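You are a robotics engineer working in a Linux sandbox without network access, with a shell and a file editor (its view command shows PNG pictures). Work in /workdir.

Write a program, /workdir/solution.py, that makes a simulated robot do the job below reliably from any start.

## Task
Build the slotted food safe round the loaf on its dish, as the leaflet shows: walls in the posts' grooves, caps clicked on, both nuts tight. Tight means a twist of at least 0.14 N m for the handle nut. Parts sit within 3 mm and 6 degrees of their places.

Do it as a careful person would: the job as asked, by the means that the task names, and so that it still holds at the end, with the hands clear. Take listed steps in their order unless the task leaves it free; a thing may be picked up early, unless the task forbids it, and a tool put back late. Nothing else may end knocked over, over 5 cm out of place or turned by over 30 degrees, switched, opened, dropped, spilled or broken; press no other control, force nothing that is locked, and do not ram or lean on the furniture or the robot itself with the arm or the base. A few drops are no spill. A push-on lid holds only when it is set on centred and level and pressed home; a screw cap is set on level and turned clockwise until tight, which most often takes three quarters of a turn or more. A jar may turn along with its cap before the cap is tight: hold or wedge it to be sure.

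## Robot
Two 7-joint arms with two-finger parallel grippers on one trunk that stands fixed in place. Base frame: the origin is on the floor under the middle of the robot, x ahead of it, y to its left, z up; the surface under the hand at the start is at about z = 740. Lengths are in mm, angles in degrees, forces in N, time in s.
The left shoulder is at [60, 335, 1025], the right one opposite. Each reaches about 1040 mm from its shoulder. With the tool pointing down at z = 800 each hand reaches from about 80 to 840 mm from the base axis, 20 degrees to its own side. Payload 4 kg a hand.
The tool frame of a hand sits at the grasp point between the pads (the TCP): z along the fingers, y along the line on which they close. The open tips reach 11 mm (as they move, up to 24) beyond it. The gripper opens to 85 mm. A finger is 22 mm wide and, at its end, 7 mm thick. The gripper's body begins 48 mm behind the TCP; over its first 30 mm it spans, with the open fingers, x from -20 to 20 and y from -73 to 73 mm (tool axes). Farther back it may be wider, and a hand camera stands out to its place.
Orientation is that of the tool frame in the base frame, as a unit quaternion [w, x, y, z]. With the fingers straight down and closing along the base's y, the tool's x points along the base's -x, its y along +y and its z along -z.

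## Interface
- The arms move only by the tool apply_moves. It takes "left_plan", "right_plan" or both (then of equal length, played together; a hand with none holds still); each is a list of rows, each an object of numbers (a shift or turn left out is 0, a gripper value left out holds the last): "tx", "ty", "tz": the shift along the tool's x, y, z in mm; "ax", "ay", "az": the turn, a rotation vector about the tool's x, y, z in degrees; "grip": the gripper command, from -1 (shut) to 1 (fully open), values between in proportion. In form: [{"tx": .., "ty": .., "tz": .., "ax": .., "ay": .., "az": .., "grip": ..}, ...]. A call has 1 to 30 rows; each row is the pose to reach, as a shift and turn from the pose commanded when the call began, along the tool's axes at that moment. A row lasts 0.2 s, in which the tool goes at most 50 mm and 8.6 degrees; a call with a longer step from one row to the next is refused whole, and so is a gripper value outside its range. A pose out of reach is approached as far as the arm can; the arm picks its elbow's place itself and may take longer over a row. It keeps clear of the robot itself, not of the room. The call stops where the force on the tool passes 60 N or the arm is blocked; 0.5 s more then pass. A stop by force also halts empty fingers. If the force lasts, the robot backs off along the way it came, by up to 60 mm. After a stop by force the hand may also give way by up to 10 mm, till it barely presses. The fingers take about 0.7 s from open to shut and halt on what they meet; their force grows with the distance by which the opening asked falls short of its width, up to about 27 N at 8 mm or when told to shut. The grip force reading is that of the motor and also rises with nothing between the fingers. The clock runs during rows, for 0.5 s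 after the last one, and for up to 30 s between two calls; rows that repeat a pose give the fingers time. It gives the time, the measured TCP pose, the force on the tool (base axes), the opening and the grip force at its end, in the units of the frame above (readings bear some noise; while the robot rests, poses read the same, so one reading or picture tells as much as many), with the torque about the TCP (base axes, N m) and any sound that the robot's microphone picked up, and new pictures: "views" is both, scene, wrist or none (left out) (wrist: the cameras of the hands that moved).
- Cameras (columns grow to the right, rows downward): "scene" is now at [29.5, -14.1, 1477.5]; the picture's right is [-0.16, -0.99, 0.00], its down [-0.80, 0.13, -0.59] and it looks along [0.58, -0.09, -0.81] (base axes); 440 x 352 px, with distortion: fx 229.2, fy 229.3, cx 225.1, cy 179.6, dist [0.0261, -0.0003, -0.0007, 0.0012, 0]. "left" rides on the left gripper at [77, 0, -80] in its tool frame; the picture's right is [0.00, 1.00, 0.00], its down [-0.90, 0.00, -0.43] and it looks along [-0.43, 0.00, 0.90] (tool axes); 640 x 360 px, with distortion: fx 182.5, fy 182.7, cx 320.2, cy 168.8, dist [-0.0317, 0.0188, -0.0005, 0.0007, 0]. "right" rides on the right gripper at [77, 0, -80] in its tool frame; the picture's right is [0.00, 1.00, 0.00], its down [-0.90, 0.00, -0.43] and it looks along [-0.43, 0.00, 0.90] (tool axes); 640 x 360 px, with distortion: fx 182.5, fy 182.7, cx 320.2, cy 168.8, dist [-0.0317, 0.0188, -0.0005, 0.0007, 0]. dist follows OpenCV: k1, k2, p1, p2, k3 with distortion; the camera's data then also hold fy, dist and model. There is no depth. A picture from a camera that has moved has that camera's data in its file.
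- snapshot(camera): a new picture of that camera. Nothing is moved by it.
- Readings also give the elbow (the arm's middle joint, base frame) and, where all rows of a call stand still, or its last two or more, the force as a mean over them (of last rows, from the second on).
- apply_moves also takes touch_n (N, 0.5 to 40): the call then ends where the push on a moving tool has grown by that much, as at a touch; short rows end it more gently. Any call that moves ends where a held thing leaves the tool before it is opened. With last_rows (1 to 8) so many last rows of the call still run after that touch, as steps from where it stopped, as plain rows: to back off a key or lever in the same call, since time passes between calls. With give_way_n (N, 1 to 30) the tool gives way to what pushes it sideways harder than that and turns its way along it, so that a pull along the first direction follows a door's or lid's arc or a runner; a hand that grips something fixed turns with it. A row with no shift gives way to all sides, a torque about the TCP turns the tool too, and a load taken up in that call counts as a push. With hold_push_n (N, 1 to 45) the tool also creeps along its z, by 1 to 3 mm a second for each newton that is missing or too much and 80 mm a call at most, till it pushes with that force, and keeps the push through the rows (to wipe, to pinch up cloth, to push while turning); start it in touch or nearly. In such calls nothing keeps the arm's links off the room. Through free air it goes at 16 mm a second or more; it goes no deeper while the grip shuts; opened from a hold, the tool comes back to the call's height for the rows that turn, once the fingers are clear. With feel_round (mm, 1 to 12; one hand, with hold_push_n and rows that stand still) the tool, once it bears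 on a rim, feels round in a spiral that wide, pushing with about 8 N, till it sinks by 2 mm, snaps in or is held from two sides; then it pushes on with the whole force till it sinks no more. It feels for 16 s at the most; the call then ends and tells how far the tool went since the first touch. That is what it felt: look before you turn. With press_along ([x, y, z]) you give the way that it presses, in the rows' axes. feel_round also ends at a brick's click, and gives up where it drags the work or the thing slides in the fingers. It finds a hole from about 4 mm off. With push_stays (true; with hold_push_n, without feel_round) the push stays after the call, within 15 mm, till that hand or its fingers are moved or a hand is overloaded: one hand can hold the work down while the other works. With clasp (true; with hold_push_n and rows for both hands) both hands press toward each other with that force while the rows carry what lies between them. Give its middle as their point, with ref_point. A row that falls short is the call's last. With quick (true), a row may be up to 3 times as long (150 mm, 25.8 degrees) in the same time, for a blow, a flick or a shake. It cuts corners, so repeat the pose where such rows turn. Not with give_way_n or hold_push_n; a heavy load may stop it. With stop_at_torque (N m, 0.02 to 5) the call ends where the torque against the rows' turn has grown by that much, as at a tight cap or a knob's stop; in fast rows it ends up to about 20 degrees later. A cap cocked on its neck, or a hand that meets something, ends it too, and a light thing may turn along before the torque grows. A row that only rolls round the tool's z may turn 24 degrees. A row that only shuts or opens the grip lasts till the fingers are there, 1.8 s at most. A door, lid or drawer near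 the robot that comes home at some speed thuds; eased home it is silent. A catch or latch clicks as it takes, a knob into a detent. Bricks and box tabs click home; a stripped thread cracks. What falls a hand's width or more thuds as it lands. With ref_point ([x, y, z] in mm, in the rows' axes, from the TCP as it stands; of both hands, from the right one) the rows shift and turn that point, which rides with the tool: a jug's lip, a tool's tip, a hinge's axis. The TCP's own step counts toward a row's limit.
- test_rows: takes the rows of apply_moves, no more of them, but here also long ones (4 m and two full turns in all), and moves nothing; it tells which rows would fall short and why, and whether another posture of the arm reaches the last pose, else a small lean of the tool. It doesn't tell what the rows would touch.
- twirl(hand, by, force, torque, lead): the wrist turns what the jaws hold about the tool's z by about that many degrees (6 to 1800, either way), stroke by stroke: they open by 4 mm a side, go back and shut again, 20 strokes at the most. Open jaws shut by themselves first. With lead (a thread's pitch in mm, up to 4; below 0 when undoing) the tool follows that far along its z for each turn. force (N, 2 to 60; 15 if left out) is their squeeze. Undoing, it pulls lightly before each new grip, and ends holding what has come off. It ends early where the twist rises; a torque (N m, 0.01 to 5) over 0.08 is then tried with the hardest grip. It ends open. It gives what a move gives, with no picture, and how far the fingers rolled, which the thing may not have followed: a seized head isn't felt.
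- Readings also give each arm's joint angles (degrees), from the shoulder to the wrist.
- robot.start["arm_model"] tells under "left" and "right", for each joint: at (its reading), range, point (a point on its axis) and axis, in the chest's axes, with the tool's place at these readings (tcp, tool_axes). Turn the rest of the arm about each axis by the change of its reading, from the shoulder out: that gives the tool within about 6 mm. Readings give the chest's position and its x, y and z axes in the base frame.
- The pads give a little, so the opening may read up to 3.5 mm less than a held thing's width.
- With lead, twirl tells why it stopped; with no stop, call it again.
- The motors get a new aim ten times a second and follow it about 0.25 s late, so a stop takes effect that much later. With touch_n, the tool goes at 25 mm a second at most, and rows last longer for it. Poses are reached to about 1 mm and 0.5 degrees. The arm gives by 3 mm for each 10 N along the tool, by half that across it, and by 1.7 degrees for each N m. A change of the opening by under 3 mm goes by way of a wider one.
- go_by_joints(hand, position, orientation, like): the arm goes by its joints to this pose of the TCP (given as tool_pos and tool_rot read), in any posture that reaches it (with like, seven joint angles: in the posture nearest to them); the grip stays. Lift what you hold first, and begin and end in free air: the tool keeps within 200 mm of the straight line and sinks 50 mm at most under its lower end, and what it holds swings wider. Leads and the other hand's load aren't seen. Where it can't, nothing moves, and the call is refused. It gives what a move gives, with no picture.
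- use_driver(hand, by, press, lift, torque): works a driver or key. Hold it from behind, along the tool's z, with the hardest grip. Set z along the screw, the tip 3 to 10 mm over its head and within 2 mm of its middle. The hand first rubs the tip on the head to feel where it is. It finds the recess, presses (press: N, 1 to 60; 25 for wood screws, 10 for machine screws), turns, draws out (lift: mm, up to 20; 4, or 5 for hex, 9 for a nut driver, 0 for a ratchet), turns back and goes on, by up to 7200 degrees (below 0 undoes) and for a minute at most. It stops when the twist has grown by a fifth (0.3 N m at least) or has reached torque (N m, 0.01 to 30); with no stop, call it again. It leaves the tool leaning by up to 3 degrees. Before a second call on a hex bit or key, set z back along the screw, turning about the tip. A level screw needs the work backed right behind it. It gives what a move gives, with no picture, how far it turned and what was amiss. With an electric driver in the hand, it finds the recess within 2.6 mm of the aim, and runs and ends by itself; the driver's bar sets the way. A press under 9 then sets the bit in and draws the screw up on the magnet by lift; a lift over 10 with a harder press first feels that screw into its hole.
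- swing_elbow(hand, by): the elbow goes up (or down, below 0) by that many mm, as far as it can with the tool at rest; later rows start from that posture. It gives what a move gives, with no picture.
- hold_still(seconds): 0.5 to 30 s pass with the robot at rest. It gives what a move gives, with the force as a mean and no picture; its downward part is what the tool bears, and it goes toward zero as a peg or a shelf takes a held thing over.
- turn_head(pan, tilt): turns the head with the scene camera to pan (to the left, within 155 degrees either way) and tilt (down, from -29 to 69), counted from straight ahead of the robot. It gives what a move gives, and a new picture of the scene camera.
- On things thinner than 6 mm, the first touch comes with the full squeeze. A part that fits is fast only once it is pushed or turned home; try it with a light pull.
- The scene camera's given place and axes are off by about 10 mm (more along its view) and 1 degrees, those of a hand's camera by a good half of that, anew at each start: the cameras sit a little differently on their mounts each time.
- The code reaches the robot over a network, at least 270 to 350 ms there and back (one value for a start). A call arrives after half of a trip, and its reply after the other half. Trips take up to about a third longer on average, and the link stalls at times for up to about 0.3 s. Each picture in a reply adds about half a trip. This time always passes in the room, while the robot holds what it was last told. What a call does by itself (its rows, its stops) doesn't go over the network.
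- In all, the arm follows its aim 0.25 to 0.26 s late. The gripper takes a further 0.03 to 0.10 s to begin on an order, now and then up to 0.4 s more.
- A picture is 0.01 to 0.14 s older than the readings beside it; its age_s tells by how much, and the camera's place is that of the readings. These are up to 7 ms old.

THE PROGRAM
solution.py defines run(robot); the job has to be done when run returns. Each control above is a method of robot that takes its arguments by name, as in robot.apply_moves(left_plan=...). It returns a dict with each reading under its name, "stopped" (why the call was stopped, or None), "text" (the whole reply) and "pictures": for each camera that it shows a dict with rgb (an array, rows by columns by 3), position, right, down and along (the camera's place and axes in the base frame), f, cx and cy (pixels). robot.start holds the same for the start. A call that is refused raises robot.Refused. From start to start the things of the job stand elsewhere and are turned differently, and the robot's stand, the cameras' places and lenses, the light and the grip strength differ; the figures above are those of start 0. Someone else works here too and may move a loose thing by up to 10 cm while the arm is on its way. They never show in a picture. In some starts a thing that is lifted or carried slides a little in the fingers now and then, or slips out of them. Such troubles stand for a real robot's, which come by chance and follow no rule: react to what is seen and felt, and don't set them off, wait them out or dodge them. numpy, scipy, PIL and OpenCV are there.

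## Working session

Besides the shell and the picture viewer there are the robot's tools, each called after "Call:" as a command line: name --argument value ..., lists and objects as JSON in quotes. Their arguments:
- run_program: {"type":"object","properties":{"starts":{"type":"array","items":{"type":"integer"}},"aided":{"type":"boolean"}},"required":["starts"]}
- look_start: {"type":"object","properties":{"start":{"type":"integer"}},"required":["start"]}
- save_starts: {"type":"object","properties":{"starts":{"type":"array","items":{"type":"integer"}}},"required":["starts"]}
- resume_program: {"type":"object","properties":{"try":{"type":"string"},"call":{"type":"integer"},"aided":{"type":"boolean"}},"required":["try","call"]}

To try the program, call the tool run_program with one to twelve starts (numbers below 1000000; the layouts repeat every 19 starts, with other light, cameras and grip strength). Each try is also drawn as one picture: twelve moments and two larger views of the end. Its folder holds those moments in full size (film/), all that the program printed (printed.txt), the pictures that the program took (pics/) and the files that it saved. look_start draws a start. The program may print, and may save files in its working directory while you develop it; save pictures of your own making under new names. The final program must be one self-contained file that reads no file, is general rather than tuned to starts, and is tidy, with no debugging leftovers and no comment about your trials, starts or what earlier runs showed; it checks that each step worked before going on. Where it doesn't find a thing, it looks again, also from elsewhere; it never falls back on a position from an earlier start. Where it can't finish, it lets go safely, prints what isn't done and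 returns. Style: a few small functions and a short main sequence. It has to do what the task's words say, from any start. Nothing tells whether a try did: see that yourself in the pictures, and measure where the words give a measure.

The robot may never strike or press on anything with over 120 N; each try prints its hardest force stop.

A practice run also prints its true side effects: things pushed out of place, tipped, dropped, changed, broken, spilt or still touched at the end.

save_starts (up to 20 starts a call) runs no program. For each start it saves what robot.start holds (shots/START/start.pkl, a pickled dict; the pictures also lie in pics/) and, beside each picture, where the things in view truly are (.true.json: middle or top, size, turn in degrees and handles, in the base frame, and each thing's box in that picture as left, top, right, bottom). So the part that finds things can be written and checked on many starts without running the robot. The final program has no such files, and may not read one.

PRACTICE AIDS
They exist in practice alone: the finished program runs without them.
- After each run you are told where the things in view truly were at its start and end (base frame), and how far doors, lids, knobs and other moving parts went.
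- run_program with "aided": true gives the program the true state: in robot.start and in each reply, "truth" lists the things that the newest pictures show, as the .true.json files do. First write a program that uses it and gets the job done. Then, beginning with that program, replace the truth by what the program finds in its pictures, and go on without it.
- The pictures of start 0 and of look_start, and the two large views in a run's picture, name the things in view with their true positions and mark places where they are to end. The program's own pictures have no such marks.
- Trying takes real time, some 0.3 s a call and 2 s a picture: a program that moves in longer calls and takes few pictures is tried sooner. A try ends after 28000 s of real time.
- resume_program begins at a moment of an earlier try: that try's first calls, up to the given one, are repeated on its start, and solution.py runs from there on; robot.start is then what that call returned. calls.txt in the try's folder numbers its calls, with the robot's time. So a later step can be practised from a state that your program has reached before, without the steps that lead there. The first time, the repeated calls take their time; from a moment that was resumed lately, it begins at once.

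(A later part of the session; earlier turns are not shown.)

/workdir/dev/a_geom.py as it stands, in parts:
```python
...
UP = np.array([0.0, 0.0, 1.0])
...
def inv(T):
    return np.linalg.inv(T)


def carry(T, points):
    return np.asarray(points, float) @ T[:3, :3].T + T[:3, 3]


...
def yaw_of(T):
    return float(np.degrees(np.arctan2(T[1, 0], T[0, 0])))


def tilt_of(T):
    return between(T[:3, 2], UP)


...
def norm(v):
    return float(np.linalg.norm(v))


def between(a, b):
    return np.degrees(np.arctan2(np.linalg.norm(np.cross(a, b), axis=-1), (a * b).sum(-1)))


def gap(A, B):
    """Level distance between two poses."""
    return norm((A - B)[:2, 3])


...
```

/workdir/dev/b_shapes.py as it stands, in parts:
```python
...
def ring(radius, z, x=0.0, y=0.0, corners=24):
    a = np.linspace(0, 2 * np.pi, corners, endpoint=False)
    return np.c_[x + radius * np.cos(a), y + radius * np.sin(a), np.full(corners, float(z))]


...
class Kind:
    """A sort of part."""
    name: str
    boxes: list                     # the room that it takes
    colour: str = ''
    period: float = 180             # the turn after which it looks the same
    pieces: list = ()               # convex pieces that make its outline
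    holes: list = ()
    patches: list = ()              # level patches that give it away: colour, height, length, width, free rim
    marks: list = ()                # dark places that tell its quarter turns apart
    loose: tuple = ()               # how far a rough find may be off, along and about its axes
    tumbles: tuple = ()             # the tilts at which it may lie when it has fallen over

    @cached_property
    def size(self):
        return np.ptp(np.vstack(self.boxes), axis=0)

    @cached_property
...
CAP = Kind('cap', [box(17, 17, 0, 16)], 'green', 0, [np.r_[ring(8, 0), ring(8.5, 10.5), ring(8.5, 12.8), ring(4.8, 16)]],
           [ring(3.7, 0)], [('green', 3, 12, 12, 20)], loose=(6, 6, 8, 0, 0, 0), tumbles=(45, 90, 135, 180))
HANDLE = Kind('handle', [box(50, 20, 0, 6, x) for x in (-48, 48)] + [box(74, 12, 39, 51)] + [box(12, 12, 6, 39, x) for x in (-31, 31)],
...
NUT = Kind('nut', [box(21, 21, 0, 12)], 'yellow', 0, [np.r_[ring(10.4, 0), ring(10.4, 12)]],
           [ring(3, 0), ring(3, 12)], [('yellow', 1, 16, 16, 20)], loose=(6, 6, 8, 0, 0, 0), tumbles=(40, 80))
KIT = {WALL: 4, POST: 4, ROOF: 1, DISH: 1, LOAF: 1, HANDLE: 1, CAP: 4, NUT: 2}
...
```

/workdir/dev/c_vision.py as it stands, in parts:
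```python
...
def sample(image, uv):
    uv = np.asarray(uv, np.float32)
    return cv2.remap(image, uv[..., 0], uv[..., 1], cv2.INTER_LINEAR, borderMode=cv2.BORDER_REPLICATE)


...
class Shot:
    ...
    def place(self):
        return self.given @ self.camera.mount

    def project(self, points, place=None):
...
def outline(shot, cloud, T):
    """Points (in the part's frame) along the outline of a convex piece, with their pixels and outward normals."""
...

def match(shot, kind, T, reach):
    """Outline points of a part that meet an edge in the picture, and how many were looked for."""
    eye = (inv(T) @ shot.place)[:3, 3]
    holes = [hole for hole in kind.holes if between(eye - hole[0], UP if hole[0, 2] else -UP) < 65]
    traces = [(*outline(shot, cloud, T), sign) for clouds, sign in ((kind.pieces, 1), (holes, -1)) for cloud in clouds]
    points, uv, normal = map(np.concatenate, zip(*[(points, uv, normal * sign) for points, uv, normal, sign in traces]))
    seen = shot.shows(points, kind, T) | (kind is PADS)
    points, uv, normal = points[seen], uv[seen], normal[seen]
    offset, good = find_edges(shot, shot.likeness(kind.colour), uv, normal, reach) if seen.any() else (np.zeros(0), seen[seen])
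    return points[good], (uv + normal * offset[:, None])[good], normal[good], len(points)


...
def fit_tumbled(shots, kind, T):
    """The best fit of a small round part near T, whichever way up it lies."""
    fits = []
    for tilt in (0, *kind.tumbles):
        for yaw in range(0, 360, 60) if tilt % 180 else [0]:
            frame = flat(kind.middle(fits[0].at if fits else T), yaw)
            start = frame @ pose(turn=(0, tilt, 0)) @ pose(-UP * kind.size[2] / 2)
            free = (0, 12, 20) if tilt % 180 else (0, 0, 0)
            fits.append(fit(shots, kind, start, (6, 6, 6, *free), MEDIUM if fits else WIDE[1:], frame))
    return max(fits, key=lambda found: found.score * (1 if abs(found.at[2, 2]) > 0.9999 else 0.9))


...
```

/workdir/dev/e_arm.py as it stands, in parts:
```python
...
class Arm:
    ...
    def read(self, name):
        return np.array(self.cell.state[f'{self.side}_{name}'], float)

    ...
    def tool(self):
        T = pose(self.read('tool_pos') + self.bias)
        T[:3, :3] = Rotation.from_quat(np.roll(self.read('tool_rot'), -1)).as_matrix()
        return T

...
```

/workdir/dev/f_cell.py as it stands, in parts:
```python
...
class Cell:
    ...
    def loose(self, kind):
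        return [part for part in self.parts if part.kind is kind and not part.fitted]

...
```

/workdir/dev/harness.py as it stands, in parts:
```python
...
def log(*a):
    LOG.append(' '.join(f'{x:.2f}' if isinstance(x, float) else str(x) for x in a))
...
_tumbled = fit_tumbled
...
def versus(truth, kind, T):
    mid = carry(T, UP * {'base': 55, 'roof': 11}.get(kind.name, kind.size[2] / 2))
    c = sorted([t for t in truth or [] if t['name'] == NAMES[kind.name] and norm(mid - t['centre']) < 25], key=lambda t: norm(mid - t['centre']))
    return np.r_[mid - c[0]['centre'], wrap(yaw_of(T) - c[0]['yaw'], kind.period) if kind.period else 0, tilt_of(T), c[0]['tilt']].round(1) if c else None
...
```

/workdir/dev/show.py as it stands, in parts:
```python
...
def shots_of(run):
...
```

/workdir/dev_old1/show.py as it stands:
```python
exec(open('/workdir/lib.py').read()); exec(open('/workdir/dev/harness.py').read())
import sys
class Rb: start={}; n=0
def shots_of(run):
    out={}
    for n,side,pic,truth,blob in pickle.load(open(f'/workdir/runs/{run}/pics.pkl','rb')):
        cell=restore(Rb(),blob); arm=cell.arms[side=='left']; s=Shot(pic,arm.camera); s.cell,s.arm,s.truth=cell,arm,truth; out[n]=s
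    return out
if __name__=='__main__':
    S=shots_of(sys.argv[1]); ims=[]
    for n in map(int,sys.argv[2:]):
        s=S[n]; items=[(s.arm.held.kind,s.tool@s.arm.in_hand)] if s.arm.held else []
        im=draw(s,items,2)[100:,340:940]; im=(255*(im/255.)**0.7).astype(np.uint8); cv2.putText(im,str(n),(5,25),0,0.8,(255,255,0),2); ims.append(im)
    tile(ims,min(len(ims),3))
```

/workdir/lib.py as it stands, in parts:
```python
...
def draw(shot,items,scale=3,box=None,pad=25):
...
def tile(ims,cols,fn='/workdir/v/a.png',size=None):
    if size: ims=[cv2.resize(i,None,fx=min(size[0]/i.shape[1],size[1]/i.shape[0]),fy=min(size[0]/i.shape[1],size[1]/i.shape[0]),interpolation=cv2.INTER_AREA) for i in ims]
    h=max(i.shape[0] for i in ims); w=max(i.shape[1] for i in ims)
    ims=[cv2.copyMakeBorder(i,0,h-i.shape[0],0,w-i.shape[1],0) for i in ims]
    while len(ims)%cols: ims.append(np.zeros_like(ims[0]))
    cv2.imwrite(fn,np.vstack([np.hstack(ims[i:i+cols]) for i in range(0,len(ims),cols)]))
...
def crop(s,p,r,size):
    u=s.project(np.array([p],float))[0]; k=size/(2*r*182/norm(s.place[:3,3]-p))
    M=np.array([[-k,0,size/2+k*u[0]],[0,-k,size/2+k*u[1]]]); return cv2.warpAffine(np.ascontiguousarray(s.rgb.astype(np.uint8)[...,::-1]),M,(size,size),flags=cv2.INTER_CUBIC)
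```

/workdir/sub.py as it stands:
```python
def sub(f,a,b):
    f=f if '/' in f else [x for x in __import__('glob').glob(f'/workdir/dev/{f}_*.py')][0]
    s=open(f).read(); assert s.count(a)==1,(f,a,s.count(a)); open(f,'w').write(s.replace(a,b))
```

```bash
cd /workdir && cat dev/harness.py dev/x8.py dev/x5.py; cat brief.sh short.sh; cat dev/show.py
```

```text
# ================================================================ development harness
import pickle, base64, time, traceback
np.set_printoptions(precision=2, suppress=True, linewidth=200)
KINDS = {k.name: k for k in [BASE, LEAFLET, PLANK, ROD, *STANDS.values(), *KIT]}
LOG = []
def log(*a):
    LOG.append(' '.join(f'{x:.2f}' if isinstance(x, float) else str(x) for x in a))
def vec(T): return np.r_[T[:3, 3], turn_of(T)]
class Spy:
    def __init__(s, robot, n=0): s.r, s.n, s.pics, s.cell, s.truth = robot, n, [], None, []
    def __getattr__(s, name):
        f = getattr(s.r, name)
        if not callable(f) or name == 'Refused': return f
        def g(**k):
            r = f(**k); s.n += 1
            if name == 'snapshot':
                log(f'#{s.n} look', k['camera']); s.truth = r.get('truth') or []
                pic = r['pictures'][k['camera']]
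                s.pics.append((s.n, k['camera'], {**pic, 'rgb': cv2.imencode('.webp', pic['rgb'], [cv2.IMWRITE_WEBP_QUALITY, 101])[1], 'opening': r.get(k['camera'] + '_opening')}, r.get('truth'), dump(s.cell) if s.cell else None))
                return r
            side = k.get('hand') or ('left' if 'left_plan' in k else 'right')
            o = {a: b for a, b in k.items() if not a.endswith('_plan') and a not in ('hand', 'position', 'orientation', 'like')}
            rows = k.get(side + '_plan')
            if side + '_tool_pos' in r:
                log(f'#{s.n} t{r["time_s"]:.0f}', name[:5], side[0], len(rows) if rows else '', o or '', np.array(r[side + '_tool_pos']), 'F', np.array(r[side + '_force']),
                    'M', np.array(r[side + '_wrist_torque']), 'op', r[side + '_opening'], r[side + '_grasp_force'], (r['stopped'] or '').replace('the force on the tool changed by as much as was asked; the commanded pose now lies on the row\'s line, as far along as the tool got', 'TOUCH'),
                    *[f'{a}={r[a]}' for a in r if a not in STD and not a.startswith(('left', 'right', 'stopped'))])
            if name not in ('apply_moves', 'go_by_joints') or 'feel_round' in k: log('   TEXT', ' | '.join(l for l in r['text'].split('\n') if not l.startswith(('left_', 'right_', 'chest', 'head', 'time_s'))))
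            return r
        return g
STD = {'stopped', 'text', 'time_s', 'chest position', 'chest axes', 'head pan, tilt', 'pictures', 'truth'}
_fit = fit
def fit(shots, kind, T, *a, **k):
    F = _fit(shots, kind, T, *a, **k); R = F.at
    if len(shots) < 4 and not QUIET and kind.name not in ('board',): log('   fit', kind.name, 'share', F.share, F.shown, 'shift', (R - T)[:3, 3].round(1), 'turn', turn_of(R @ inv(T)).round(1), 'at', R[:3, 3].round(1), 'yaw', yaw_of(R))
    return F
QUIET = []
_tumbled = fit_tumbled
def fit_tumbled(shots, kind, T):
    QUIET.append(1); F = _tumbled(shots, kind, T); QUIET.pop()
    log('   tumbled', kind.name, 'share', F.share, F.shown, 'mid', kind.middle(F.at).round(1), 'was', kind.middle(T).round(1), 'tilt', float(tilt_of(F.at)), 'yaw', yaw_of(F.at))
    return F
def plain(cell, v):
    if isinstance(v, Part): return ('part', cell.parts.index(v)) if v in cell.parts else ('newpart', {**v.__dict__, 'kind': v.kind.name})
    if isinstance(v, Camera): return ('camera', dict(v.__dict__))
    if isinstance(v, list) and v and isinstance(v[0], tuple): return ('lost', [(k.name, p) for k, p in v])
    return ('v', v)
def dump(cell):
    return pickle.dumps(dict(parts=[{**p.__dict__, 'kind': p.kind.name} for p in cell.parts], n=cell.robot.n,
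        cell={a: plain(cell, b) for a, b in cell.__dict__.items() if a not in ('robot', 'state', 'arms', 'parts')},
        arms=[{a: plain(cell, b) for a, b in arm.__dict__.items() if a != 'cell'} for arm in cell.arms]))
def restore(robot, blob):
    d = pickle.loads(blob); cell = Cell.__new__(Cell); cell.robot, cell.state = robot, robot.start
    mk = lambda p: Part(**{**p, 'kind': KINDS[p['kind']]})
    cell.parts = [mk(p) for p in d['parts']]
    def un(t):
        if t[0] == 'part': return cell.parts[t[1]]
        if t[0] == 'newpart': return mk(t[1])
        if t[0] == 'camera':
            c = Camera(); c.__dict__.update(t[1]); return c
        if t[0] == 'lost': return [(KINDS[k], p) for k, p in t[1]]
        return t[1]
    cell.__dict__.update({a: un(b) for a, b in d['cell'].items()})
    cell.arms = []
    for a in d['arms']:
        arm = Arm.__new__(Arm); arm.cell = cell; arm.__dict__.update({x: un(y) for x, y in a.items()}); cell.arms.append(arm)
        if 'aim' not in a and robot.start: arm.aim = arm.tool
    robot.n = d['n']
    return cell
CKS = {}
def ck(cell, tag):
    CKS[cell.robot.n] = (tag, dump(cell)); log('== CK', cell.robot.n, tag, f'wall {time.time() - T0:.0f} cpu {time.process_time():.0f}')
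NAMES={'wall':'slotted wall','post':'corner post','roof':'slotted roof','dish':'cake dish','loaf':'carrot cake loaf','handle':'bow handle','cap':'rod cap','nut':'handle nut','base':'food safe base'}
def versus(truth, kind, T):
    mid = carry(T, UP * {'base': 55, 'roof': 11}.get(kind.name, kind.size[2] / 2))
    c = sorted([t for t in truth or [] if t['name'] == NAMES[kind.name] and norm(mid - t['centre']) < 25], key=lambda t: norm(mid - t['centre']))
    return np.r_[mid - c[0]['centre'], wrap(yaw_of(T) - c[0]['yaw'], kind.period) if kind.period else 0, tilt_of(T), c[0]['tilt']].round(1) if c else None
def vs(cell, *parts):
    if cell.robot.truth: log('   VS', *[f'{p.kind.name} {versus(cell.robot.truth, p.kind, p.at)}' for p in parts], 'base', versus(cell.robot.truth, BASE, cell.base))
def spy_on(name, before=None, after=None):
    f = globals()[name]
    def g(*a, **k):
        if before: before(*a)
        try: r = f(*a, **k)
        except Trouble as e:
            if not getattr(e, 'told', 0): log('!! TROUBLE in', name, e); e.told = 1
            raise
        if after: after(r, *a)
        return r
    globals()[name] = g
def anchor(cell):
    for arm in cell.arms:
        if not arm.parked and ANCHOR:
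            arm.by_joints(arm.tool, arm.read('joint angles').tolist())
ANCHOR = False
spy_on('sight', lambda c, m: log('SIGHT', m.part.kind.name, m.arm and m.arm.side, float(m.cost), m.part.at[:3, 3].round(1)), lambda r, c, m: vs(c, m.part))
spy_on('take', lambda c, m: log('TAKE', m.part.kind.name, m.arm.side, float(m.cost), 'grip', float(m.grip.cost), m.start[:3, 3].round(1), 'tilt', float(tilt_of(m.start)), 'lean', 180 - tilt_of(m.start @ m.grip.tool), '->', 'STOP' if m.place is None else '', vec(inv(c.base) @ m.goal).round(0), 'lean', 180 - tilt_of(m.goal @ m.grip.tool)))
spy_on('aim', None, lambda r, c, arm, *a: (vs(c, Part(arm.held.kind, Shot0[0].tool @ arm.in_hand)), log('   off', (arm.tool - r)[:2, 3])))
spy_on('seat', None, lambda r, arm, goal, entry: log('HEIGHT', float(r), 'off', (arm.tool - goal)[:2, 3]))
spy_on('click', None, lambda r, arm: log('CLICK', r))
spy_on('put', None, lambda r, c, m: vs(c, m.part))
spy_on('set_down', lambda m, at: log('SET_DOWN', at[:3, 3].round(1)))
spy_on('bring', None, lambda r, c, k: (anchor(c), ck(c, k.name)))
for _n in ('centre', 'square', 'tighten'): spy_on(_n, lambda c, p, _n=_n: log(_n.upper(), vec(inv(c.base) @ p.at).round(0)), lambda r, c, p, _n=_n: (vs(c, p), anchor(c), ck(c, _n)))
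spy_on('let_go', lambda c: log('LET_GO'))
_reckon = Arm.reckon
def reckon(self, *a):
    was = self.aim @ pose(a[0][-1, :3], a[0][-1, 3:])
    _reckon(self, *a); i = max(i for i in range(len(LOG) - 3, len(LOG)) if i >= 0 and LOG[i][0] == '#')
    LOG[i] += f' e {(self.tool - (was if a[1] else self.aim))[:3, 3].round(1)} {norm(turn_of(inv(self.aim) @ self.tool)):.1f}'
Arm.reckon = reckon
Shot0 = [None]
_look = Arm.look
def look(self):
    Shot0[0] = _look(self); return Shot0[0]
Arm.look = look
_run, _Cell = run, Cell
def experiment(cell):
    global Cell
    Cell = lambda robot: cell
    _run(cell.robot)
def run(robot):
    global T0
    T0 = time.time(); spy = Spy(robot)
    cell = restore(spy, base64.b64decode(CK)) if CK else Cell(spy)
    spy.cell = cell
    try: experiment(cell)
    except Exception as e:
        log(traceback.format_exc()); print('EXC', repr(e))
    finally:
        ck(cell, 'end')
        open('log.txt', 'w').write('\n'.join(LOG) + '\n'); pickle.dump(CKS, open('ck.pkl', 'wb')); pickle.dump(spy.pics, open('pics.pkl', 'wb'))
ANCHOR = True
Cell.survey = lambda c: [arm.by_joints(arm.tool, arm.read('joint angles').tolist()) for arm in c.arms]
_finish = finish
def finish(cell, kind):
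    order = list(PLACES)
    if not any(cell.fitted(k) for k in order[order.index(kind) + 1:]): _finish(cell, kind)

#!/bin/bash
# brief.sh RUN: events and contact moves only
./short.sh $1 400 | sed -e "s/'press_along[^}]*}/}/" -e 's/ F \[[^]]*\]//' -e 's/ turn \[[^]]*\]//' -e 's/ base None//' | grep -v -E '^#[0-9]+ t[0-9]+ (apply|go_by) . [0-9]* ?\[[^a-z]*op [0-9. ]*(e [^a-z]*)?$' | cut -c1-${2:-130}
#!/bin/bash
# short.sh RUN [width]: the log without noise
sed -e 's/ M \[[^]]*\]//' -e 's/stopped in row \([0-9]*\) ([a-z]* hand): TOUCH/TOUCH@\1/' -e "s/{'touch_n': /{t/" -e 's/  */ /g' -e 's/\[ /[/g' -e 's/ \]/]/g' -e 's/\. / /g' -e 's/\.\]/]/g' /workdir/runs/$1/log.txt | grep -v -E '^#[0-9]+ look' | cut -c1-${2:-260}
exec(open('/workdir/lib.py').read()); exec(open('/workdir/dev/harness.py').read())
import sys,re
class Rb: start={}; n=0
def true_of(s,kind,T): return versus(s.truth,kind,T)
def shots_of(run):
    out={}; ops={}; op={}
    for l in open(f'/workdir/runs/{run}/log.txt'):
        m=re.match(r'#(\d+) t\d+ \S+ ([lr]) .* op ([\d.]+)',l)
        if m: op[m[2]]=float(m[3])
        m=re.match(r'#(\d+) look (.)',l)
        if m: ops[int(m[1])]=op.get(m[2],85)
    for n,side,pic,truth,blob in pickle.load(open(f'/workdir/runs/{run}/pics.pkl','rb')):
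        if pic['rgb'].ndim<3: pic['rgb']=cv2.imdecode(pic['rgb'],1)
        cell=restore(Rb(),blob); arm=cell.arms[side=='left']; s=Shot(pic,arm.camera); s.cell,s.arm,s.truth=cell,arm,truth; out[n]=s
        if arm.held: arm.held.at=s.tool@arm.in_hand
        s.things=[Part(p.kind,p.at,p.fitted) for p in cell.parts]+[Part(hand(round(ops.get(n,85))),s.tool)]
    return out
if __name__=='__main__':
    S=shots_of(sys.argv[1]); ims=[]
    for n in map(int,sys.argv[2:]):
        s=S[n]; items=[(s.arm.held.kind,s.tool@s.arm.in_hand)] if s.arm.held else []
        im=draw(s,items,2)[100:,340:940]; im=(255*(im/255.)**0.7).astype(np.uint8); cv2.putText(im,str(n),(5,25),0,0.8,(255,255,0),2); ims.append(im)
    tile(ims,min(len(ims),3))
```

```bash
cd /workdir && ./brief.sh 020_start120 170 | tail -n +120 | head -120; cat lib.py; cat dev/t21.py
```

```text
!! TROUBLE in bring no hand gets at the cap
LET_GO
 fit roof share 0.99 937 shift [-0 0.1 0] at [573.2 -71.5 847] yaw -90.35
SIGHT cap left 1.83 [721 373.2 740]
 tumbled cap share 0.83 90 mid [721 374.1 745.1] was [721 373.2 748] tilt 179.28 yaw 58.46
 VS cap [0 0.1 -2.9 0 180 0]
!! TROUBLE in bring no hand gets at the cap
LET_GO
 fit roof share 1.00 939 shift [0.1 -0.1 -0] at [573.3 -71.5 847] yaw -90.36
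SIGHT cap left 2.37 [721.5 198 740]
 tumbled cap share 0.82 90 mid [721.4 198 745.4] was [721.5 198 748] tilt 180.00 yaw 180.00
 VS cap [0.4 0 -2.6 0 180 0]
!! TROUBLE in bring no hand gets at the cap
LET_GO
 fit roof share 1.00 929 shift [0.1 -0 -0] at [573.4 -71.6 847] yaw -90.34
SIGHT cap left 2.44 [477.6 401.9 740]
 tumbled cap share 0.58 64 mid [479.5 402.8 748.9] was [477.6 401.9 748] tilt 26.71 yaw 45.35
 tumbled cap share 0.69 101 mid [477.5 402 750.6] was [477.6 401.9 748] tilt 0.00 yaw 0.00
 VS cap [0.5 -0 2.6 0 0 180]
TAKE cap left 2.13 grip 0.24 [477.5 402 742.6] tilt 0.00 lean 12.00 -> [75 75 101 0 0 0] lean 12.00
#278 t725 apply l 10 {t6} [478.8 406.7 772.2] op 29.80 0.20 e [0.4 0.6 1.9] 0.2
 fit cap share 0.74 27 shift [-0 -0.3 0.4] at [499.1 3.5 877.2] yaw 89.61
 fit roof share 0.97 184 shift [-0.6 -0.1 -0] at [572.7 -71.7 847] yaw -90.37
#284 t736 apply l 4 {t3} [498.4 8.2 896] op 16.50 22.60 e [0.2 -0.6 -0.5] 0.2
 VS cap [0.1 -0.4 3.2 0 0.7 180]
 off [0.19 -0.61]
#285 t738 apply l 13 {t6} [498.7 8.2 893.2] op 16.50 22.80 TOUCH@5 e [0.5 -0.6 0] 0.2
#286 t756 apply l 3 {'hold_push_n': 10, 'feel_round': 3, } [497.8 4.8 892.2] op 16.50 22.80 the left tool went since the first touch=[-1.1, -3.2, -0.5] e [-0.4 -4 -1] 1.3
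 TEXT left joints allow a turn about the tool's z of: [160.0, -270.0] | the left tool went since the first touch: [-1.1, -3.2, -0.5]
#287 t757 apply l 9 {t6} [496.8 5.2 891.6] op 16.00 22.80 TOUCH@2 e [-1 0.4 0] 0.6
HEIGHT 9.55 off [-1.41 -3.61]
 fit cap share 0.61 28 shift [0 2.2 -1.2] at [497.5 2.3 877.6] yaw 89.74
 fit cap share 0.64 28 shift [0 3.2 -2] at [497.5 3.3 876.8] yaw 89.74
 fit roof share 0.98 183 shift [-0.6 0.3 -0] at [572.2 -71.4 847] yaw -90.67
#291 t762 apply l 4 {t3} [497.9 9.9 896.8] op 16.00 22.60 e [-0.2 0.9 -0.8] 0.2
 VS cap [0.5 -0.1 0.6 0 3 166]
 off [-0.21 0.91]
#292 t764 apply l 13 {t6} [498 8.6 891.8] op 16.00 22.80 TOUCH@7 e [-0.1 -0.4 -0] 0.2
#293 t775 apply l 3 {'hold_push_n': 10, 'feel_round': 3, } [504.4 5.6 882.6] op 16.00 22.80 stopped in row 3 (left hand): it sank and bears again, or is held from two sid
 TEXT left joints allow a turn about the tool's z of: [160.0, -270.0] | the left tool went since the first touch: [6.2, -2.9, -8.9] | stopped in row 3 (left hand): it san
#294 t776 apply l 6 {t6} [504.4 5.7 882.6] op 16.00 22.60 TOUCH@3 e [0 0.1 0] 0.8
HEIGHT -0.47 off [6.29 -3.29]
#295 t778 apply l 6 {tnp.float64(13.7)} [504.4 5.5 882.5] op 16.00 22.50 TOUCH@6 e [0 -0.1 -0] 0.8
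#296 t781 apply l 6 {tnp.float64(19.5)} [504.4 5.4 882.5] op 16.00 22.60 TOUCH@6 e [0 -0.2 -0] 0.8
#297 t783 apply l 6 {tnp.float64(27.4)} [504.6 5.1 882.2] op 16.00 22.90 e [0 0 0] 0.0
CLICK False
 fit roof share 0.97 232 shift [-0.6 2.8 -0] at [571.6 -68.6 847] yaw -92.41
 fit cap share 0.05 22 shift [0.5 -0.1 -0.5] at [500.4 9.4 850.5] yaw 87.36
 fit roof share 1.00 904 shift [0.2 0.4 -0] at [571.8 -68.1 847] yaw -92.60
 fit roof share 1.00 904 shift [0 0 -0] at [571.8 -68.1 847] yaw -92.61
 fit cap share 0.07 88 shift [-0.2 -0.2 1.6] at [500.1 10 852.6] yaw 87.37
!! TROUBLE in put the cap is not in its place
LET_GO
 fit roof share 1.00 899 shift [0.2 0 -0] at [572 -68.1 847] yaw -92.60
SIGHT cap right 2.05 [500.1 10 852.6]
 tumbled cap share 0.63 62 mid [505.8 1.3 861.9] was [500.1 10 860.6] tilt 0.00 yaw 0.00
 VS cap [0.8 0.3 2.9 0 0 180]
TAKE cap right 2.06 grip 0.00 [505.8 1.3 853.9] tilt 0.00 lean 0.00 -> [75 75 101 0 0 90] lean 0.00
#320 t843 apply r 10 {t6} [505 1 880.7] op 30.20 0.00 e [-0.4 -0.5 -1.3] 0.3
 fit cap share 1.00 26 shift [0.8 -0 0.4] at [502.1 9.3 876.6] yaw 177.21
 fit roof share 0.99 161 shift [-0.1 0.2 -0] at [572 -67.9 847] yaw -92.63
#325 t851 apply r 4 {t3} [499.5 9.5 893.3] op 16.20 23.10 e [-0.1 -1.1 -0.4] 0.2
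 VS cap [1.1 0.3 3.6 0 0.3 180]
 off [-0.07 -1.13]
#326 t853 apply r 13 {t6} [500.1 9.6 890.8] op 16.20 22.90 TOUCH@5 e [0.5 -1 -0] 0.2
#327 t871 apply r 3 {'hold_push_n': 10, 'feel_round': 3, } [499.5 6.8 890.3] op 16.20 23.10 the right tool went since the first touch=[-0.6, -4.0, -0.1] e [-0.1 -3.8 -0.5
 TEXT right joints allow a turn about the tool's z of: [170.0, -250.0] | the right tool went since the first touch: [-0.6, -4.0, -0.1]
#328 t872 apply r 10 {t6} [498.8 6.9 890.4] op 16.20 22.80 TOUCH@3 e [-0.7 0.1 0.1] 0.1
HEIGHT 11.16 off [-0.77 -3.73]
 fit cap share 0.56 27 shift [-0.3 0 -0.2] at [499.8 6.2 878.6] yaw 177.37
 fit cap share 0.73 26 shift [-3 0.1 -2.3] at [497.1 6.3 876.5] yaw 177.43
 fit roof share 1.00 160 shift [0 -0.2 -0] at [572 -68 847] yaw -92.63
#332 t878 apply r 6 {t3} [488.4 12.3 893.4] op 16.20 23.30 e [0.3 1.3 -0.1] 0.1
 VS cap [2 0.2 -0.5 0 29.2 179]
 off [0.33 1.3]
#333 t880 apply r 13 {t6} [487.9 11.5 888.8] op 16.20 22.60 TOUCH@6 e [-0.2 0.5 -0] 0.3
#334 t889 apply r 3 {'hold_push_n': 10, 'feel_round': 3, } [480.2 7 879.1] op 16.20 22.80 stopped in row 3 (right hand): it sank and bears again, or is held from two side
 TEXT right joints allow a turn about the tool's z of: [180.0, -280.0] | the right tool went since the first touch: [-8.1, -4.2, -9.4] | stopped in row 3 (right hand): it
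#335 t891 apply r 6 {t6} [479.8 7.8 879.3] op 16.20 23.20 TOUCH@4 e [-0.4 0.8 0.2] 0.7
HEIGHT 0.25 off [-8.27 -3.2]
#336 t893 apply r 6 {tnp.float64(13.6)} [479.9 7.9 879.1] op 16.20 22.80 TOUCH@6 e [-0.3 0.9 0] 1.2
#337 t895 apply r 6 {tnp.float64(19.5)} [479.8 8.9 878.1] op 16.20 22.80 TOUCH@6 e [-0.4 1.9 0] 0.9
#338 t897 apply r 6 {tnp.float64(27.0)} [480.1 9 877.5] op 16.20 22.50 e [0 0 0] 0.0
CLICK False
 fit roof share 0.96 307 shift [1.1 0.4 -0] at [573.1 -67.7 847] yaw -93.29
 fit cap share 0.13 31 shift [-0.3 0 0.5] at [502.2 11.5 851.5] yaw 176.69
 fit roof share 0.99 887 shift [0.1 0.1 -0] at [573.1 -67.6 847] yaw -93.40
 fit roof share 0.99 887 shift [0 0 -0] at [573.1 -67.6 847] yaw -93.41
 fit cap share 0.09 78 shift [-0.7 -0.1 4.9] at [502 11.7 855.9] yaw 176.66
!! TROUBLE in put the cap is not in its place
LET_GO
== CK 348 end wall 1069 cpu 37
import pickle,glob
exec(''.join(open(f).read() for f in sorted(glob.glob('/workdir/dev/[a-h]_*.py'))))
np.set_printoptions(precision=2, suppress=True, linewidth=160)
def load(f,cam):
    pic,st,tr=pickle.load(open(f+'.pkl','rb')); s=Shot(pic,cam); h='right' if f.split('/')[-1][0]=='r' else 'left'
    s.opening=st[h+'_opening']
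    return s
def vec(T): return np.r_[T[:3,3],turn_of(T)]
def draw(shot,items,scale=3,box=None,pad=25):
    im=cv2.resize(shot.rgb.astype(np.uint8)[...,::-1],None,fx=scale,fy=scale,interpolation=cv2.INTER_CUBIC); U=[]
    for kind,T in items:
        for c in list(kind.pieces)+list(kind.holes):
            for u in outline(shot,c,T)[1]:
                U.append(u); cv2.circle(im,tuple(np.round((u+.5)*scale-.5).astype(int)),1,(255,0,255),-1)
    if box=='auto' and U:
        U=np.array(U); lo=np.maximum(U.min(0)-pad,0).astype(int)*scale; hi=(U.max(0)+pad).astype(int)*scale
        im=im[lo[1]:hi[1],lo[0]:hi[0]]
    return np.ascontiguousarray(im[::-1,::-1])
def tile(ims,cols,fn='/workdir/v/a.png',size=None):
    if size: ims=[cv2.resize(i,None,fx=min(size[0]/i.shape[1],size[1]/i.shape[0]),fy=min(size[0]/i.shape[1],size[1]/i.shape[0]),interpolation=cv2.INTER_AREA) for i in ims]
    h=max(i.shape[0] for i in ims); w=max(i.shape[1] for i in ims)
    ims=[cv2.copyMakeBorder(i,0,h-i.shape[0],0,w-i.shape[1],0) for i in ims]
    while len(ims)%cols: ims.append(np.zeros_like(ims[0]))
    cv2.imwrite(fn,np.vstack([np.hstack(ims[i:i+cols]) for i in range(0,len(ims),cols)]))
def survey(n):
    c,pics=pickle.load(open(f'/workdir/data/{n}.pkl','rb'))
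    cams={'left':Camera(),'right':Camera()}
    return c,{s:[Shot(p,cams[s]) for h,p,st in pics if h==s] for s in cams},cams
def bgr(s): return np.ascontiguousarray(s.rgb.astype(np.uint8)[::-1,::-1,::-1])
def calibrated(n):
    c,S,cams=survey(n); cal=pickle.load(open('/workdir/data/cal.pk','rb'))
    for h in cams: T,cams[h].mount,cams[h].cast=cal[n,h]
    return T,S['right']+S['left']
import os
ALL=sorted(int(f[:-4]) for f in os.listdir('/workdir/data') if f[:-4].isdigit())
K={k.name:k for k in [BASE,LEAFLET,PLANK,*KIT]}
def dets(n,name): return [(K[a],b) for a,b in pickle.load(open(f'/workdir/data/det{n}.pk','rb')) if a==name]
def crop(s,p,r,size):
    u=s.project(np.array([p],float))[0]; k=size/(2*r*182/norm(s.place[:3,3]-p))
    M=np.array([[-k,0,size/2+k*u[0]],[0,-k,size/2+k*u[1]]]); return cv2.warpAffine(np.ascontiguousarray(s.rgb.astype(np.uint8)[...,::-1]),M,(size,size),flags=cv2.INTER_CUBIC)
exec(open('/workdir/dev/show.py').read().split("if __name__")[0])
ims=[]
for n in (2,3,4,5,6,18,9,32,12):
    S=list(shots_of(f'015_start{n}').values())
    tg=[np.array(list(map(float,re.findall(r'-?\d+\.\d*',l)))) for l in open(f'runs/015_start{n}/log.txt') if l.startswith('TARGET')]
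    for i,p in enumerate(tg):
        sh=S[3*i:3*i+3]; part=min(sh[0].cell.parts,key=lambda q:norm(q.at[:3,3]-p))
        for s in sh: s.things=[t for t in s.things if norm(t.at[:3,3]-p)>1]+[s.cell.board]
        for pair in ((0,1),(1,2),(0,2)):
            t=time.time(); F=_tumbled([sh[k] for k in pair],part.kind,part.at)
            print(n,part.kind.name,pair,round(F.share,2),F.shown,part.kind.middle(F.at).round(1),'axis',F.at[:3,2],round(tilt_of(F.at)),'low',round(carry(F.at,part.kind.skin)[:,2].min(),1),round(time.time()-t,1))
        for s in sh:
            im=draw(s,[(part.kind,F.at)],5,'auto',10); cv2.putText(im,f'{n}',(3,15),0,0.5,(255,255,0),1); ims.append(im)
tile(ims,9,size=(170,170))
```

```bash
cd /workdir && ls runs; cat > dev/t31.py <<'E'
exec(open('/workdir/dev/show.py').read().split("if __name__")[0])
S=shots_of('020_start120'); ims=[]
for n,s in S.items():
    if n<232 or n>280: continue
    for t in s.truth:
        if t['name']=='rod cap':
            c=np.array(t['centre']); d=norm(s.place[:3,3]-c)
            if d<200:
                im=crop(s,c,22,200); cv2.putText(im,f'{n} {t["tilt"]:.0f} d{d:.0f}',(3,15),0,0.5,(255,255,0),1); ims.append(im); print(n,c,t['tilt'],s.tool[:3,3].round(0),yaw_of(s.tool))
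tile(ims,6)
E
python3 dev/t31.py; grep -n -E 'look|SIGHT|tumbled' runs/020_start120/log.txt | sed -n '/#23[2-9]/,$p' | head -50
```

```text
002_start1
003_start7
005_start18
006_start18
007_start0
007_start4
008_start1
008_start10
008_start11
008_start2
008_start3
008_start5
008_start6
008_start8
008_start9
009_start2
009_start32
009_start42
010_start12
010_start14
010_start15
010_start16
010_start17
010_start18
010_start7
010_start9
011_start10
012_start10
013_start10
014_start14
015_start12
015_start18
015_start2
015_start3
015_start32
015_start4
015_start5
015_start6
015_start9
016_start120
017_start120
018_start120
019_start120
020_start120
233 [358.  73. 758.] 0 [360.  76. 825.] 12.086980886771324
235 [358.  73. 758.] 0 [359.  73. 823.] 92.03288030543615
245 [721. 374. 748.] 0 [719. 373. 814.] -63.17413459600764
245 [721. 198. 748.] 0 [719. 373. 814.] -63.17413459600764
247 [721. 374. 748.] 0 [721. 374. 816.] 16.788373800131062
258 [721. 198. 748.] 0 [722. 200. 815.] -77.95362042240674
260 [721. 198. 748.] 0 [720. 199. 815.] 1.8693679657914786
272 [477. 402. 748.] 180 [483. 399. 813.] 28.432164617992054
274 [477. 402. 748.] 180 [480. 399. 814.] -51.683220298537776
276 [477. 402. 748.] 180 [481. 400. 814.] -131.67278425892252
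195:#233 look right
197:#235 look right
198:   tumbled cap share 0.85 89 mid [358.4  73.  754.9] was [359.  73. 758.] tilt 179.76 yaw -120.15
204:#238 look right
206:#240 look right
208:#242 look right
210:SIGHT cap left 1.83 [721.  373.2 740. ]
213:#245 look left
215:#247 look left
216:   tumbled cap share 0.83 90 mid [721.  374.1 745.1] was [721.  373.2 748. ] tilt 179.28 yaw 58.46
223:#251 look right
225:#253 look right
227:#255 look right
229:SIGHT cap left 2.37 [721.5 198.  740. ]
232:#258 look left
234:#260 look left
235:   tumbled cap share 0.82 90 mid [721.4 198.  745.4] was [721.5 198.  748. ] tilt 180.00 yaw 180.00
242:#264 look right
244:#266 look right
247:#269 look right
249:SIGHT cap left 2.44 [477.6 401.9 740. ]
252:#272 look left
254:#274 look left
255:   tumbled cap share 0.58 64 mid [479.5 402.8 748.9] was [477.6 401.9 748. ] tilt 26.71 yaw 45.35
257:#276 look left
258:   tumbled cap share 0.69 101 mid [477.5 402.  750.6] was [477.6 401.9 748. ] tilt 0.00 yaw 0.00
267:#283 look left
280:#290 look left
297:#299 look left
302:#302 look right
304:#304 look right
306:#306 look right
314:#309 look right
316:#311 look right
318:#313 look right
320:SIGHT cap right 2.05 [500.1  10.  852.6]
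322:#315 look right
324:#317 look right
325:   tumbled cap share 0.63 62 mid [505.8   1.3 861.9] was [500.1  10.  860.6] tilt 0.00 yaw 0.00
334:#324 look right
347:#331 look right
364:#340 look right
368:#342 look right
370:#344 look right
372:#346 look right
```

View /workdir/v/a.png

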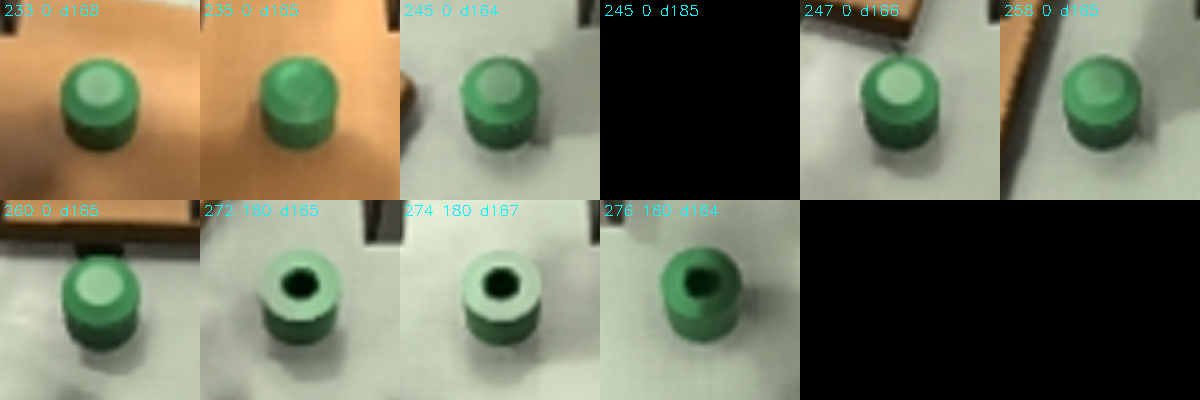

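```bash
cd /workdir && cat > /tmp/e.py <<'E'
from sub import sub
sub('c','''def match(shot, kind, T, reach):
    """Outline points of a part that meet an edge in the picture, and how many were looked for."""
    eye = (inv(T) @ shot.place)[:3, 3]
    holes = [hole for hole in kind.holes if between(eye - hole[0], UP if hole[0, 2] else -UP) < 65]
    traces = [(*outline(shot, cloud, T), sign) for clouds, sign in ((kind.pieces, 1), (holes, -1)) for cloud in clouds]
''','''def facing(shot, rings, T):
    """Those of a part's rings, on its top or its underside, that the camera looks at."""
    eye = (inv(T) @ shot.place)[:3, 3]
    return [ring for ring in rings if between(eye - ring[0], UP if ring[0, 2] else -UP) < 65]


def match(shot, kind, T, reach):
    """Outline points of a part that meet an edge in the picture, and how many were looked for."""
    traces = [(*outline(shot, cloud, T), sign) for clouds, sign in ((kind.pieces, 1), (facing(shot, kind.holes, T), -1)) for cloud in clouds]
''')
sub('c','''def fit_tumbled(shots, kind, T):''','''def hollow(shots, kind, T):
    """From -1 to 1: whether the pictures show a black hole where the part would show its socket."""
    depths = []
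    for shot in shots:
        for socket in facing(shot, kind.sockets, T):
            middle = socket.mean(0)
            inner, rim = (sample(shot.rgb[..., 1] + 10, shot.project(carry(T, middle + (socket - middle) * size))[None]) for size in (0.4, 1.6))
            depths.append(np.log(np.median(rim) / inner.mean()))
    return np.clip(np.mean(depths) / 0.4 - 1, -1, 1) if depths else 0


def fit_tumbled(shots, kind, T):''')
sub('c','''    return max(fits, key=lambda found: found.score * (1 if abs(found.at[2, 2]) > 0.9999 else 0.9))''',
'''    return max(fits, key=lambda found: found.score / max(found.shown, 1) + 0.4 * hollow(shots, kind, found.at) + 0.08 * (abs(found.at[2, 2]) > 0.9999))''')
sub('b','''    holes: list = ()
''','''    holes: list = ()
    sockets: list = ()              # blind holes, which look black
''')
sub('b','''           [ring(3.7, 0)], [('green', 3, 12, 12, 20)], loose=(6, 6, 8, 0, 0, 0), tumbles=(45, 90, 135, 180))''',
'''           sockets=[ring(3.7, 0)], patches=[('green', 3, 12, 12, 20)], loose=(6, 6, 8, 0, 0, 0), tumbles=(45, 90, 135, 180))''')
sub('b','''           [ring(3, 0), ring(3, 12)], [('yellow', 1, 16, 16, 20)], loose''','''           [ring(3, 0), ring(3, 12)], patches=[('yellow', 1, 16, 16, 20)], loose''')
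E
PYTHONPATH=/workdir python3 /tmp/e.py
cat > dev/t32.py <<'E'
exec(open('/workdir/dev/show.py').read().split("if __name__")[0])
ims=[]
def one(tag,sh,part):
    for s in sh: s.things=[t for t in s.things if norm(t.at[:3,3]-part.at[:3,3])>8]+[s.cell.board]
    for pair in ((0,1),(1,2),(0,2),(0,1,2)) if len(sh)>2 else ((0,1),):
        F=_tumbled([sh[k] for k in pair],part.kind,part.at)
        print(tag,part.kind.name,pair,round(F.share,2),F.shown,'hollow',round(float(hollow([sh[k] for k in pair],part.kind,F.at)),2),'tilt',round(tilt_of(F.at)),'low',round(carry(F.at,part.kind.skin)[:,2].min(),1),versus(sh[0].truth,part.kind,F.at))
    for s in sh:
        im=draw(s,[(part.kind,F.at)],5,'auto',10); cv2.putText(im,f'{tag}',(3,15),0,0.5,(255,255,0),1); ims.append(im)
S=shots_of('020_start120')
for ns in ((233,235),(245,247),(258,260),(272,274,276),(315,317)):
    sh=[S[n] for n in ns]; part=min(sh[0].cell.loose(CAP),key=lambda q:gap(q.at,sh[0].tool)); one(ns[0],sh,part)
for n in (2,3,4,5,6,18,9,32,12):
    S=list(shots_of(f'015_start{n}').values())
    tg=[np.array(list(map(float,re.findall(r'-?\d+\.\d*',l)))) for l in open(f'runs/015_start{n}/log.txt') if l.startswith('TARGET')]
    for i,p in enumerate(tg):
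        sh=S[3*i:3*i+3]; part=min(sh[0].cell.parts,key=lambda q:norm(q.at[:3,3]-p)); one(n,sh,part)
tile(ims,10,size=(150,150))
E
python3 dev/t32.py
```

```text
233 cap (0, 1) 1.0 65 hollow 0.0 tilt 0 low 749.0 [ 0.4 -0.  -1.   0.   0.   0. ]
245 cap (0, 1) 0.98 66 hollow 0.0 tilt 0 low 739.1 [ 0.1  0.1 -0.9  0.   0.   0. ]
258 cap (0, 1) 0.97 66 hollow 0.0 tilt 0 low 739.3 [ 0.3  0.  -0.7  0.   0.   0. ]
272 cap (0, 1) 0.36 64 hollow 1.0 tilt 180 low 733.8 [ -0.7   1.   -6.2   0.  180.  180. ]
272 cap (1, 2) 0.69 67 hollow 1.0 tilt 180 low 740.4 [  0.6  -0.1   0.4   0.  180.  180. ]
272 cap (0, 2) 0.88 68 hollow 1.0 tilt 180 low 740.5 [  0.5   0.    0.5   0.  180.  180. ]
272 cap (0, 1, 2) 0.71 101 hollow 1.0 tilt 180 low 740.5 [  0.5  -0.    0.5   0.  180.  180. ]
315 cap (0, 1) 0.54 59 hollow 0.98 tilt 164 low 848.2 [  0.1  -0.8  -1.8   0.  164.1 180. ]
2 cap (0, 1) 0.99 77 hollow 1.0 tilt 180 low 740.1 [  0.3  -0.4   0.1   0.  180.  180. ]
2 cap (1, 2) 0.97 76 hollow 1.0 tilt 179 low 740.0 [  0.5  -0.3   0.    0.  179.3 180. ]
2 cap (0, 2) 0.99 77 hollow 0.83 tilt 180 low 739.9 [  0.5  -0.2  -0.1   0.  180.  180. ]
2 cap (0, 1, 2) 0.98 115 hollow 1.0 tilt 180 low 739.9 [  0.4  -0.3  -0.    0.  179.6 180. ]
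2 nut (0, 1) 0.97 102 hollow 0.0 tilt 0 low 740.0 None
2 nut (1, 2) 0.96 98 hollow 0.0 tilt 0 low 739.9 None
2 nut (0, 2) 0.96 106 hollow 0.0 tilt 0 low 740.0 None
2 nut (0, 1, 2) 0.97 153 hollow 0.0 tilt 1 low 739.8 None
3 nut (0, 1) 0.86 93 hollow 0.0 tilt 4 low 739.0 None
3 nut (1, 2) 0.85 104 hollow 0.0 tilt 0 low 740.0 None
3 nut (0, 2) 0.93 103 hollow 0.0 tilt 1 low 740.0 None
3 nut (0, 1, 2) 0.86 150 hollow 0.0 tilt 0 low 740.0 None
4 nut (0, 1) 0.93 102 hollow 0.0 tilt 33 low 740.0 None
4 nut (1, 2) 0.97 115 hollow 0.0 tilt 32 low 740.0 None
4 nut (0, 2) 0.99 101 hollow 0.0 tilt 35 low 740.0 None
4 nut (0, 1, 2) 0.95 159 hollow 0.0 tilt 33 low 740.0 None
5 nut (0, 1) 0.96 94 hollow 0.0 tilt 89 low 739.8 None
5 nut (1, 2) 0.88 77 hollow 0.0 tilt 91 low 739.5 None
5 nut (0, 2) 0.96 95 hollow 0.0 tilt 89 low 739.9 None
5 nut (0, 1, 2) 0.95 133 hollow 0.0 tilt 89 low 739.9 None
6 cap (0, 1) 0.77 78 hollow 1.0 tilt 180 low 740.0 [  0.5   0.4   0.    0.  180.  180. ]
6 cap (1, 2) 0.76 78 hollow 1.0 tilt 180 low 740.3 [  0.6   0.4   0.3   0.  180.  180. ]
6 cap (0, 2) 0.96 82 hollow 1.0 tilt 180 low 740.2 [  0.5   0.3   0.2   0.  180.  180. ]
6 cap (0, 1, 2) 0.82 119 hollow 1.0 tilt 180 low 740.2 [  0.5   0.4   0.2   0.  180.  180. ]
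6 nut (0, 1) 0.86 103 hollow 0.0 tilt 90 low 739.4 None
6 nut (1, 2) 0.96 92 hollow 0.0 tilt 87 low 739.2 None
6 nut (0, 2) 0.86 107 hollow 0.0 tilt 89 low 739.9 None
6 nut (0, 1, 2) 0.85 151 hollow 0.0 tilt 91 low 739.7 None
18 nut (0, 1) 0.94 109 hollow 0.0 tilt 39 low 739.9 None
18 nut (1, 2) 0.94 96 hollow 0.0 tilt 40 low 739.8 None
18 nut (0, 2) 0.91 104 hollow 0.0 tilt 39 low 740.1 None
18 nut (0, 1, 2) 0.92 154 hollow 0.0 tilt 39 low 740.0 None
9 nut (0, 1) 0.78 103 hollow 0.0 tilt 0 low 740.0 None
9 nut (1, 2) 0.76 94 hollow 0.0 tilt 0 low 740.0 None
9 nut (0, 2) 0.84 97 hollow 0.0 tilt 0 low 739.8 None
9 nut (0, 1, 2) 0.8 146 hollow 0.0 tilt 0 low 739.9 None
32 nut (0, 1) 0.78 96 hollow 0.0 tilt 0 low 739.6 None
32 nut (1, 2) 0.81 98 hollow 0.0 tilt 0 low 739.6 None
32 nut (0, 2) 0.96 102 hollow 0.0 tilt 0 low 739.8 None
32 nut (0, 1, 2) 0.85 148 hollow 0.0 tilt 0 low 739.8 None
32 nut (0, 1) 0.91 111 hollow 0.0 tilt 0 low 749.8 None
32 nut (1, 2) 0.89 110 hollow 0.0 tilt 0 low 749.9 None
32 nut (0, 2) 0.93 111 hollow 0.0 tilt 0 low 749.8 None
32 nut (0, 1, 2) 0.91 166 hollow 0.0 tilt 0 low 749.8 None
12 nut (0, 1) 0.74 109 hollow 0.0 tilt 0 low 750.3 None
12 nut (1, 2) 0.85 112 hollow 0.0 tilt 0 low 750.0 None
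12 nut (0, 2) 0.78 109 hollow 0.0 tilt 3 low 749.5 None
12 nut (0, 1, 2) 0.78 165 hollow 0.0 tilt 0 low 750.2 None
12 nut (0, 1) 0.57 51 hollow 0.0 tilt 84 low 741.7 None
12 nut (1, 2) 0.81 101 hollow 0.0 tilt 0 low 750.4 None
12 nut (0, 2) 0.71 87 hollow 0.0 tilt 0 low 749.4 None
12 nut (0, 1, 2) 0.68 148 hollow 0.0 tilt 0 low 750.3 None
```

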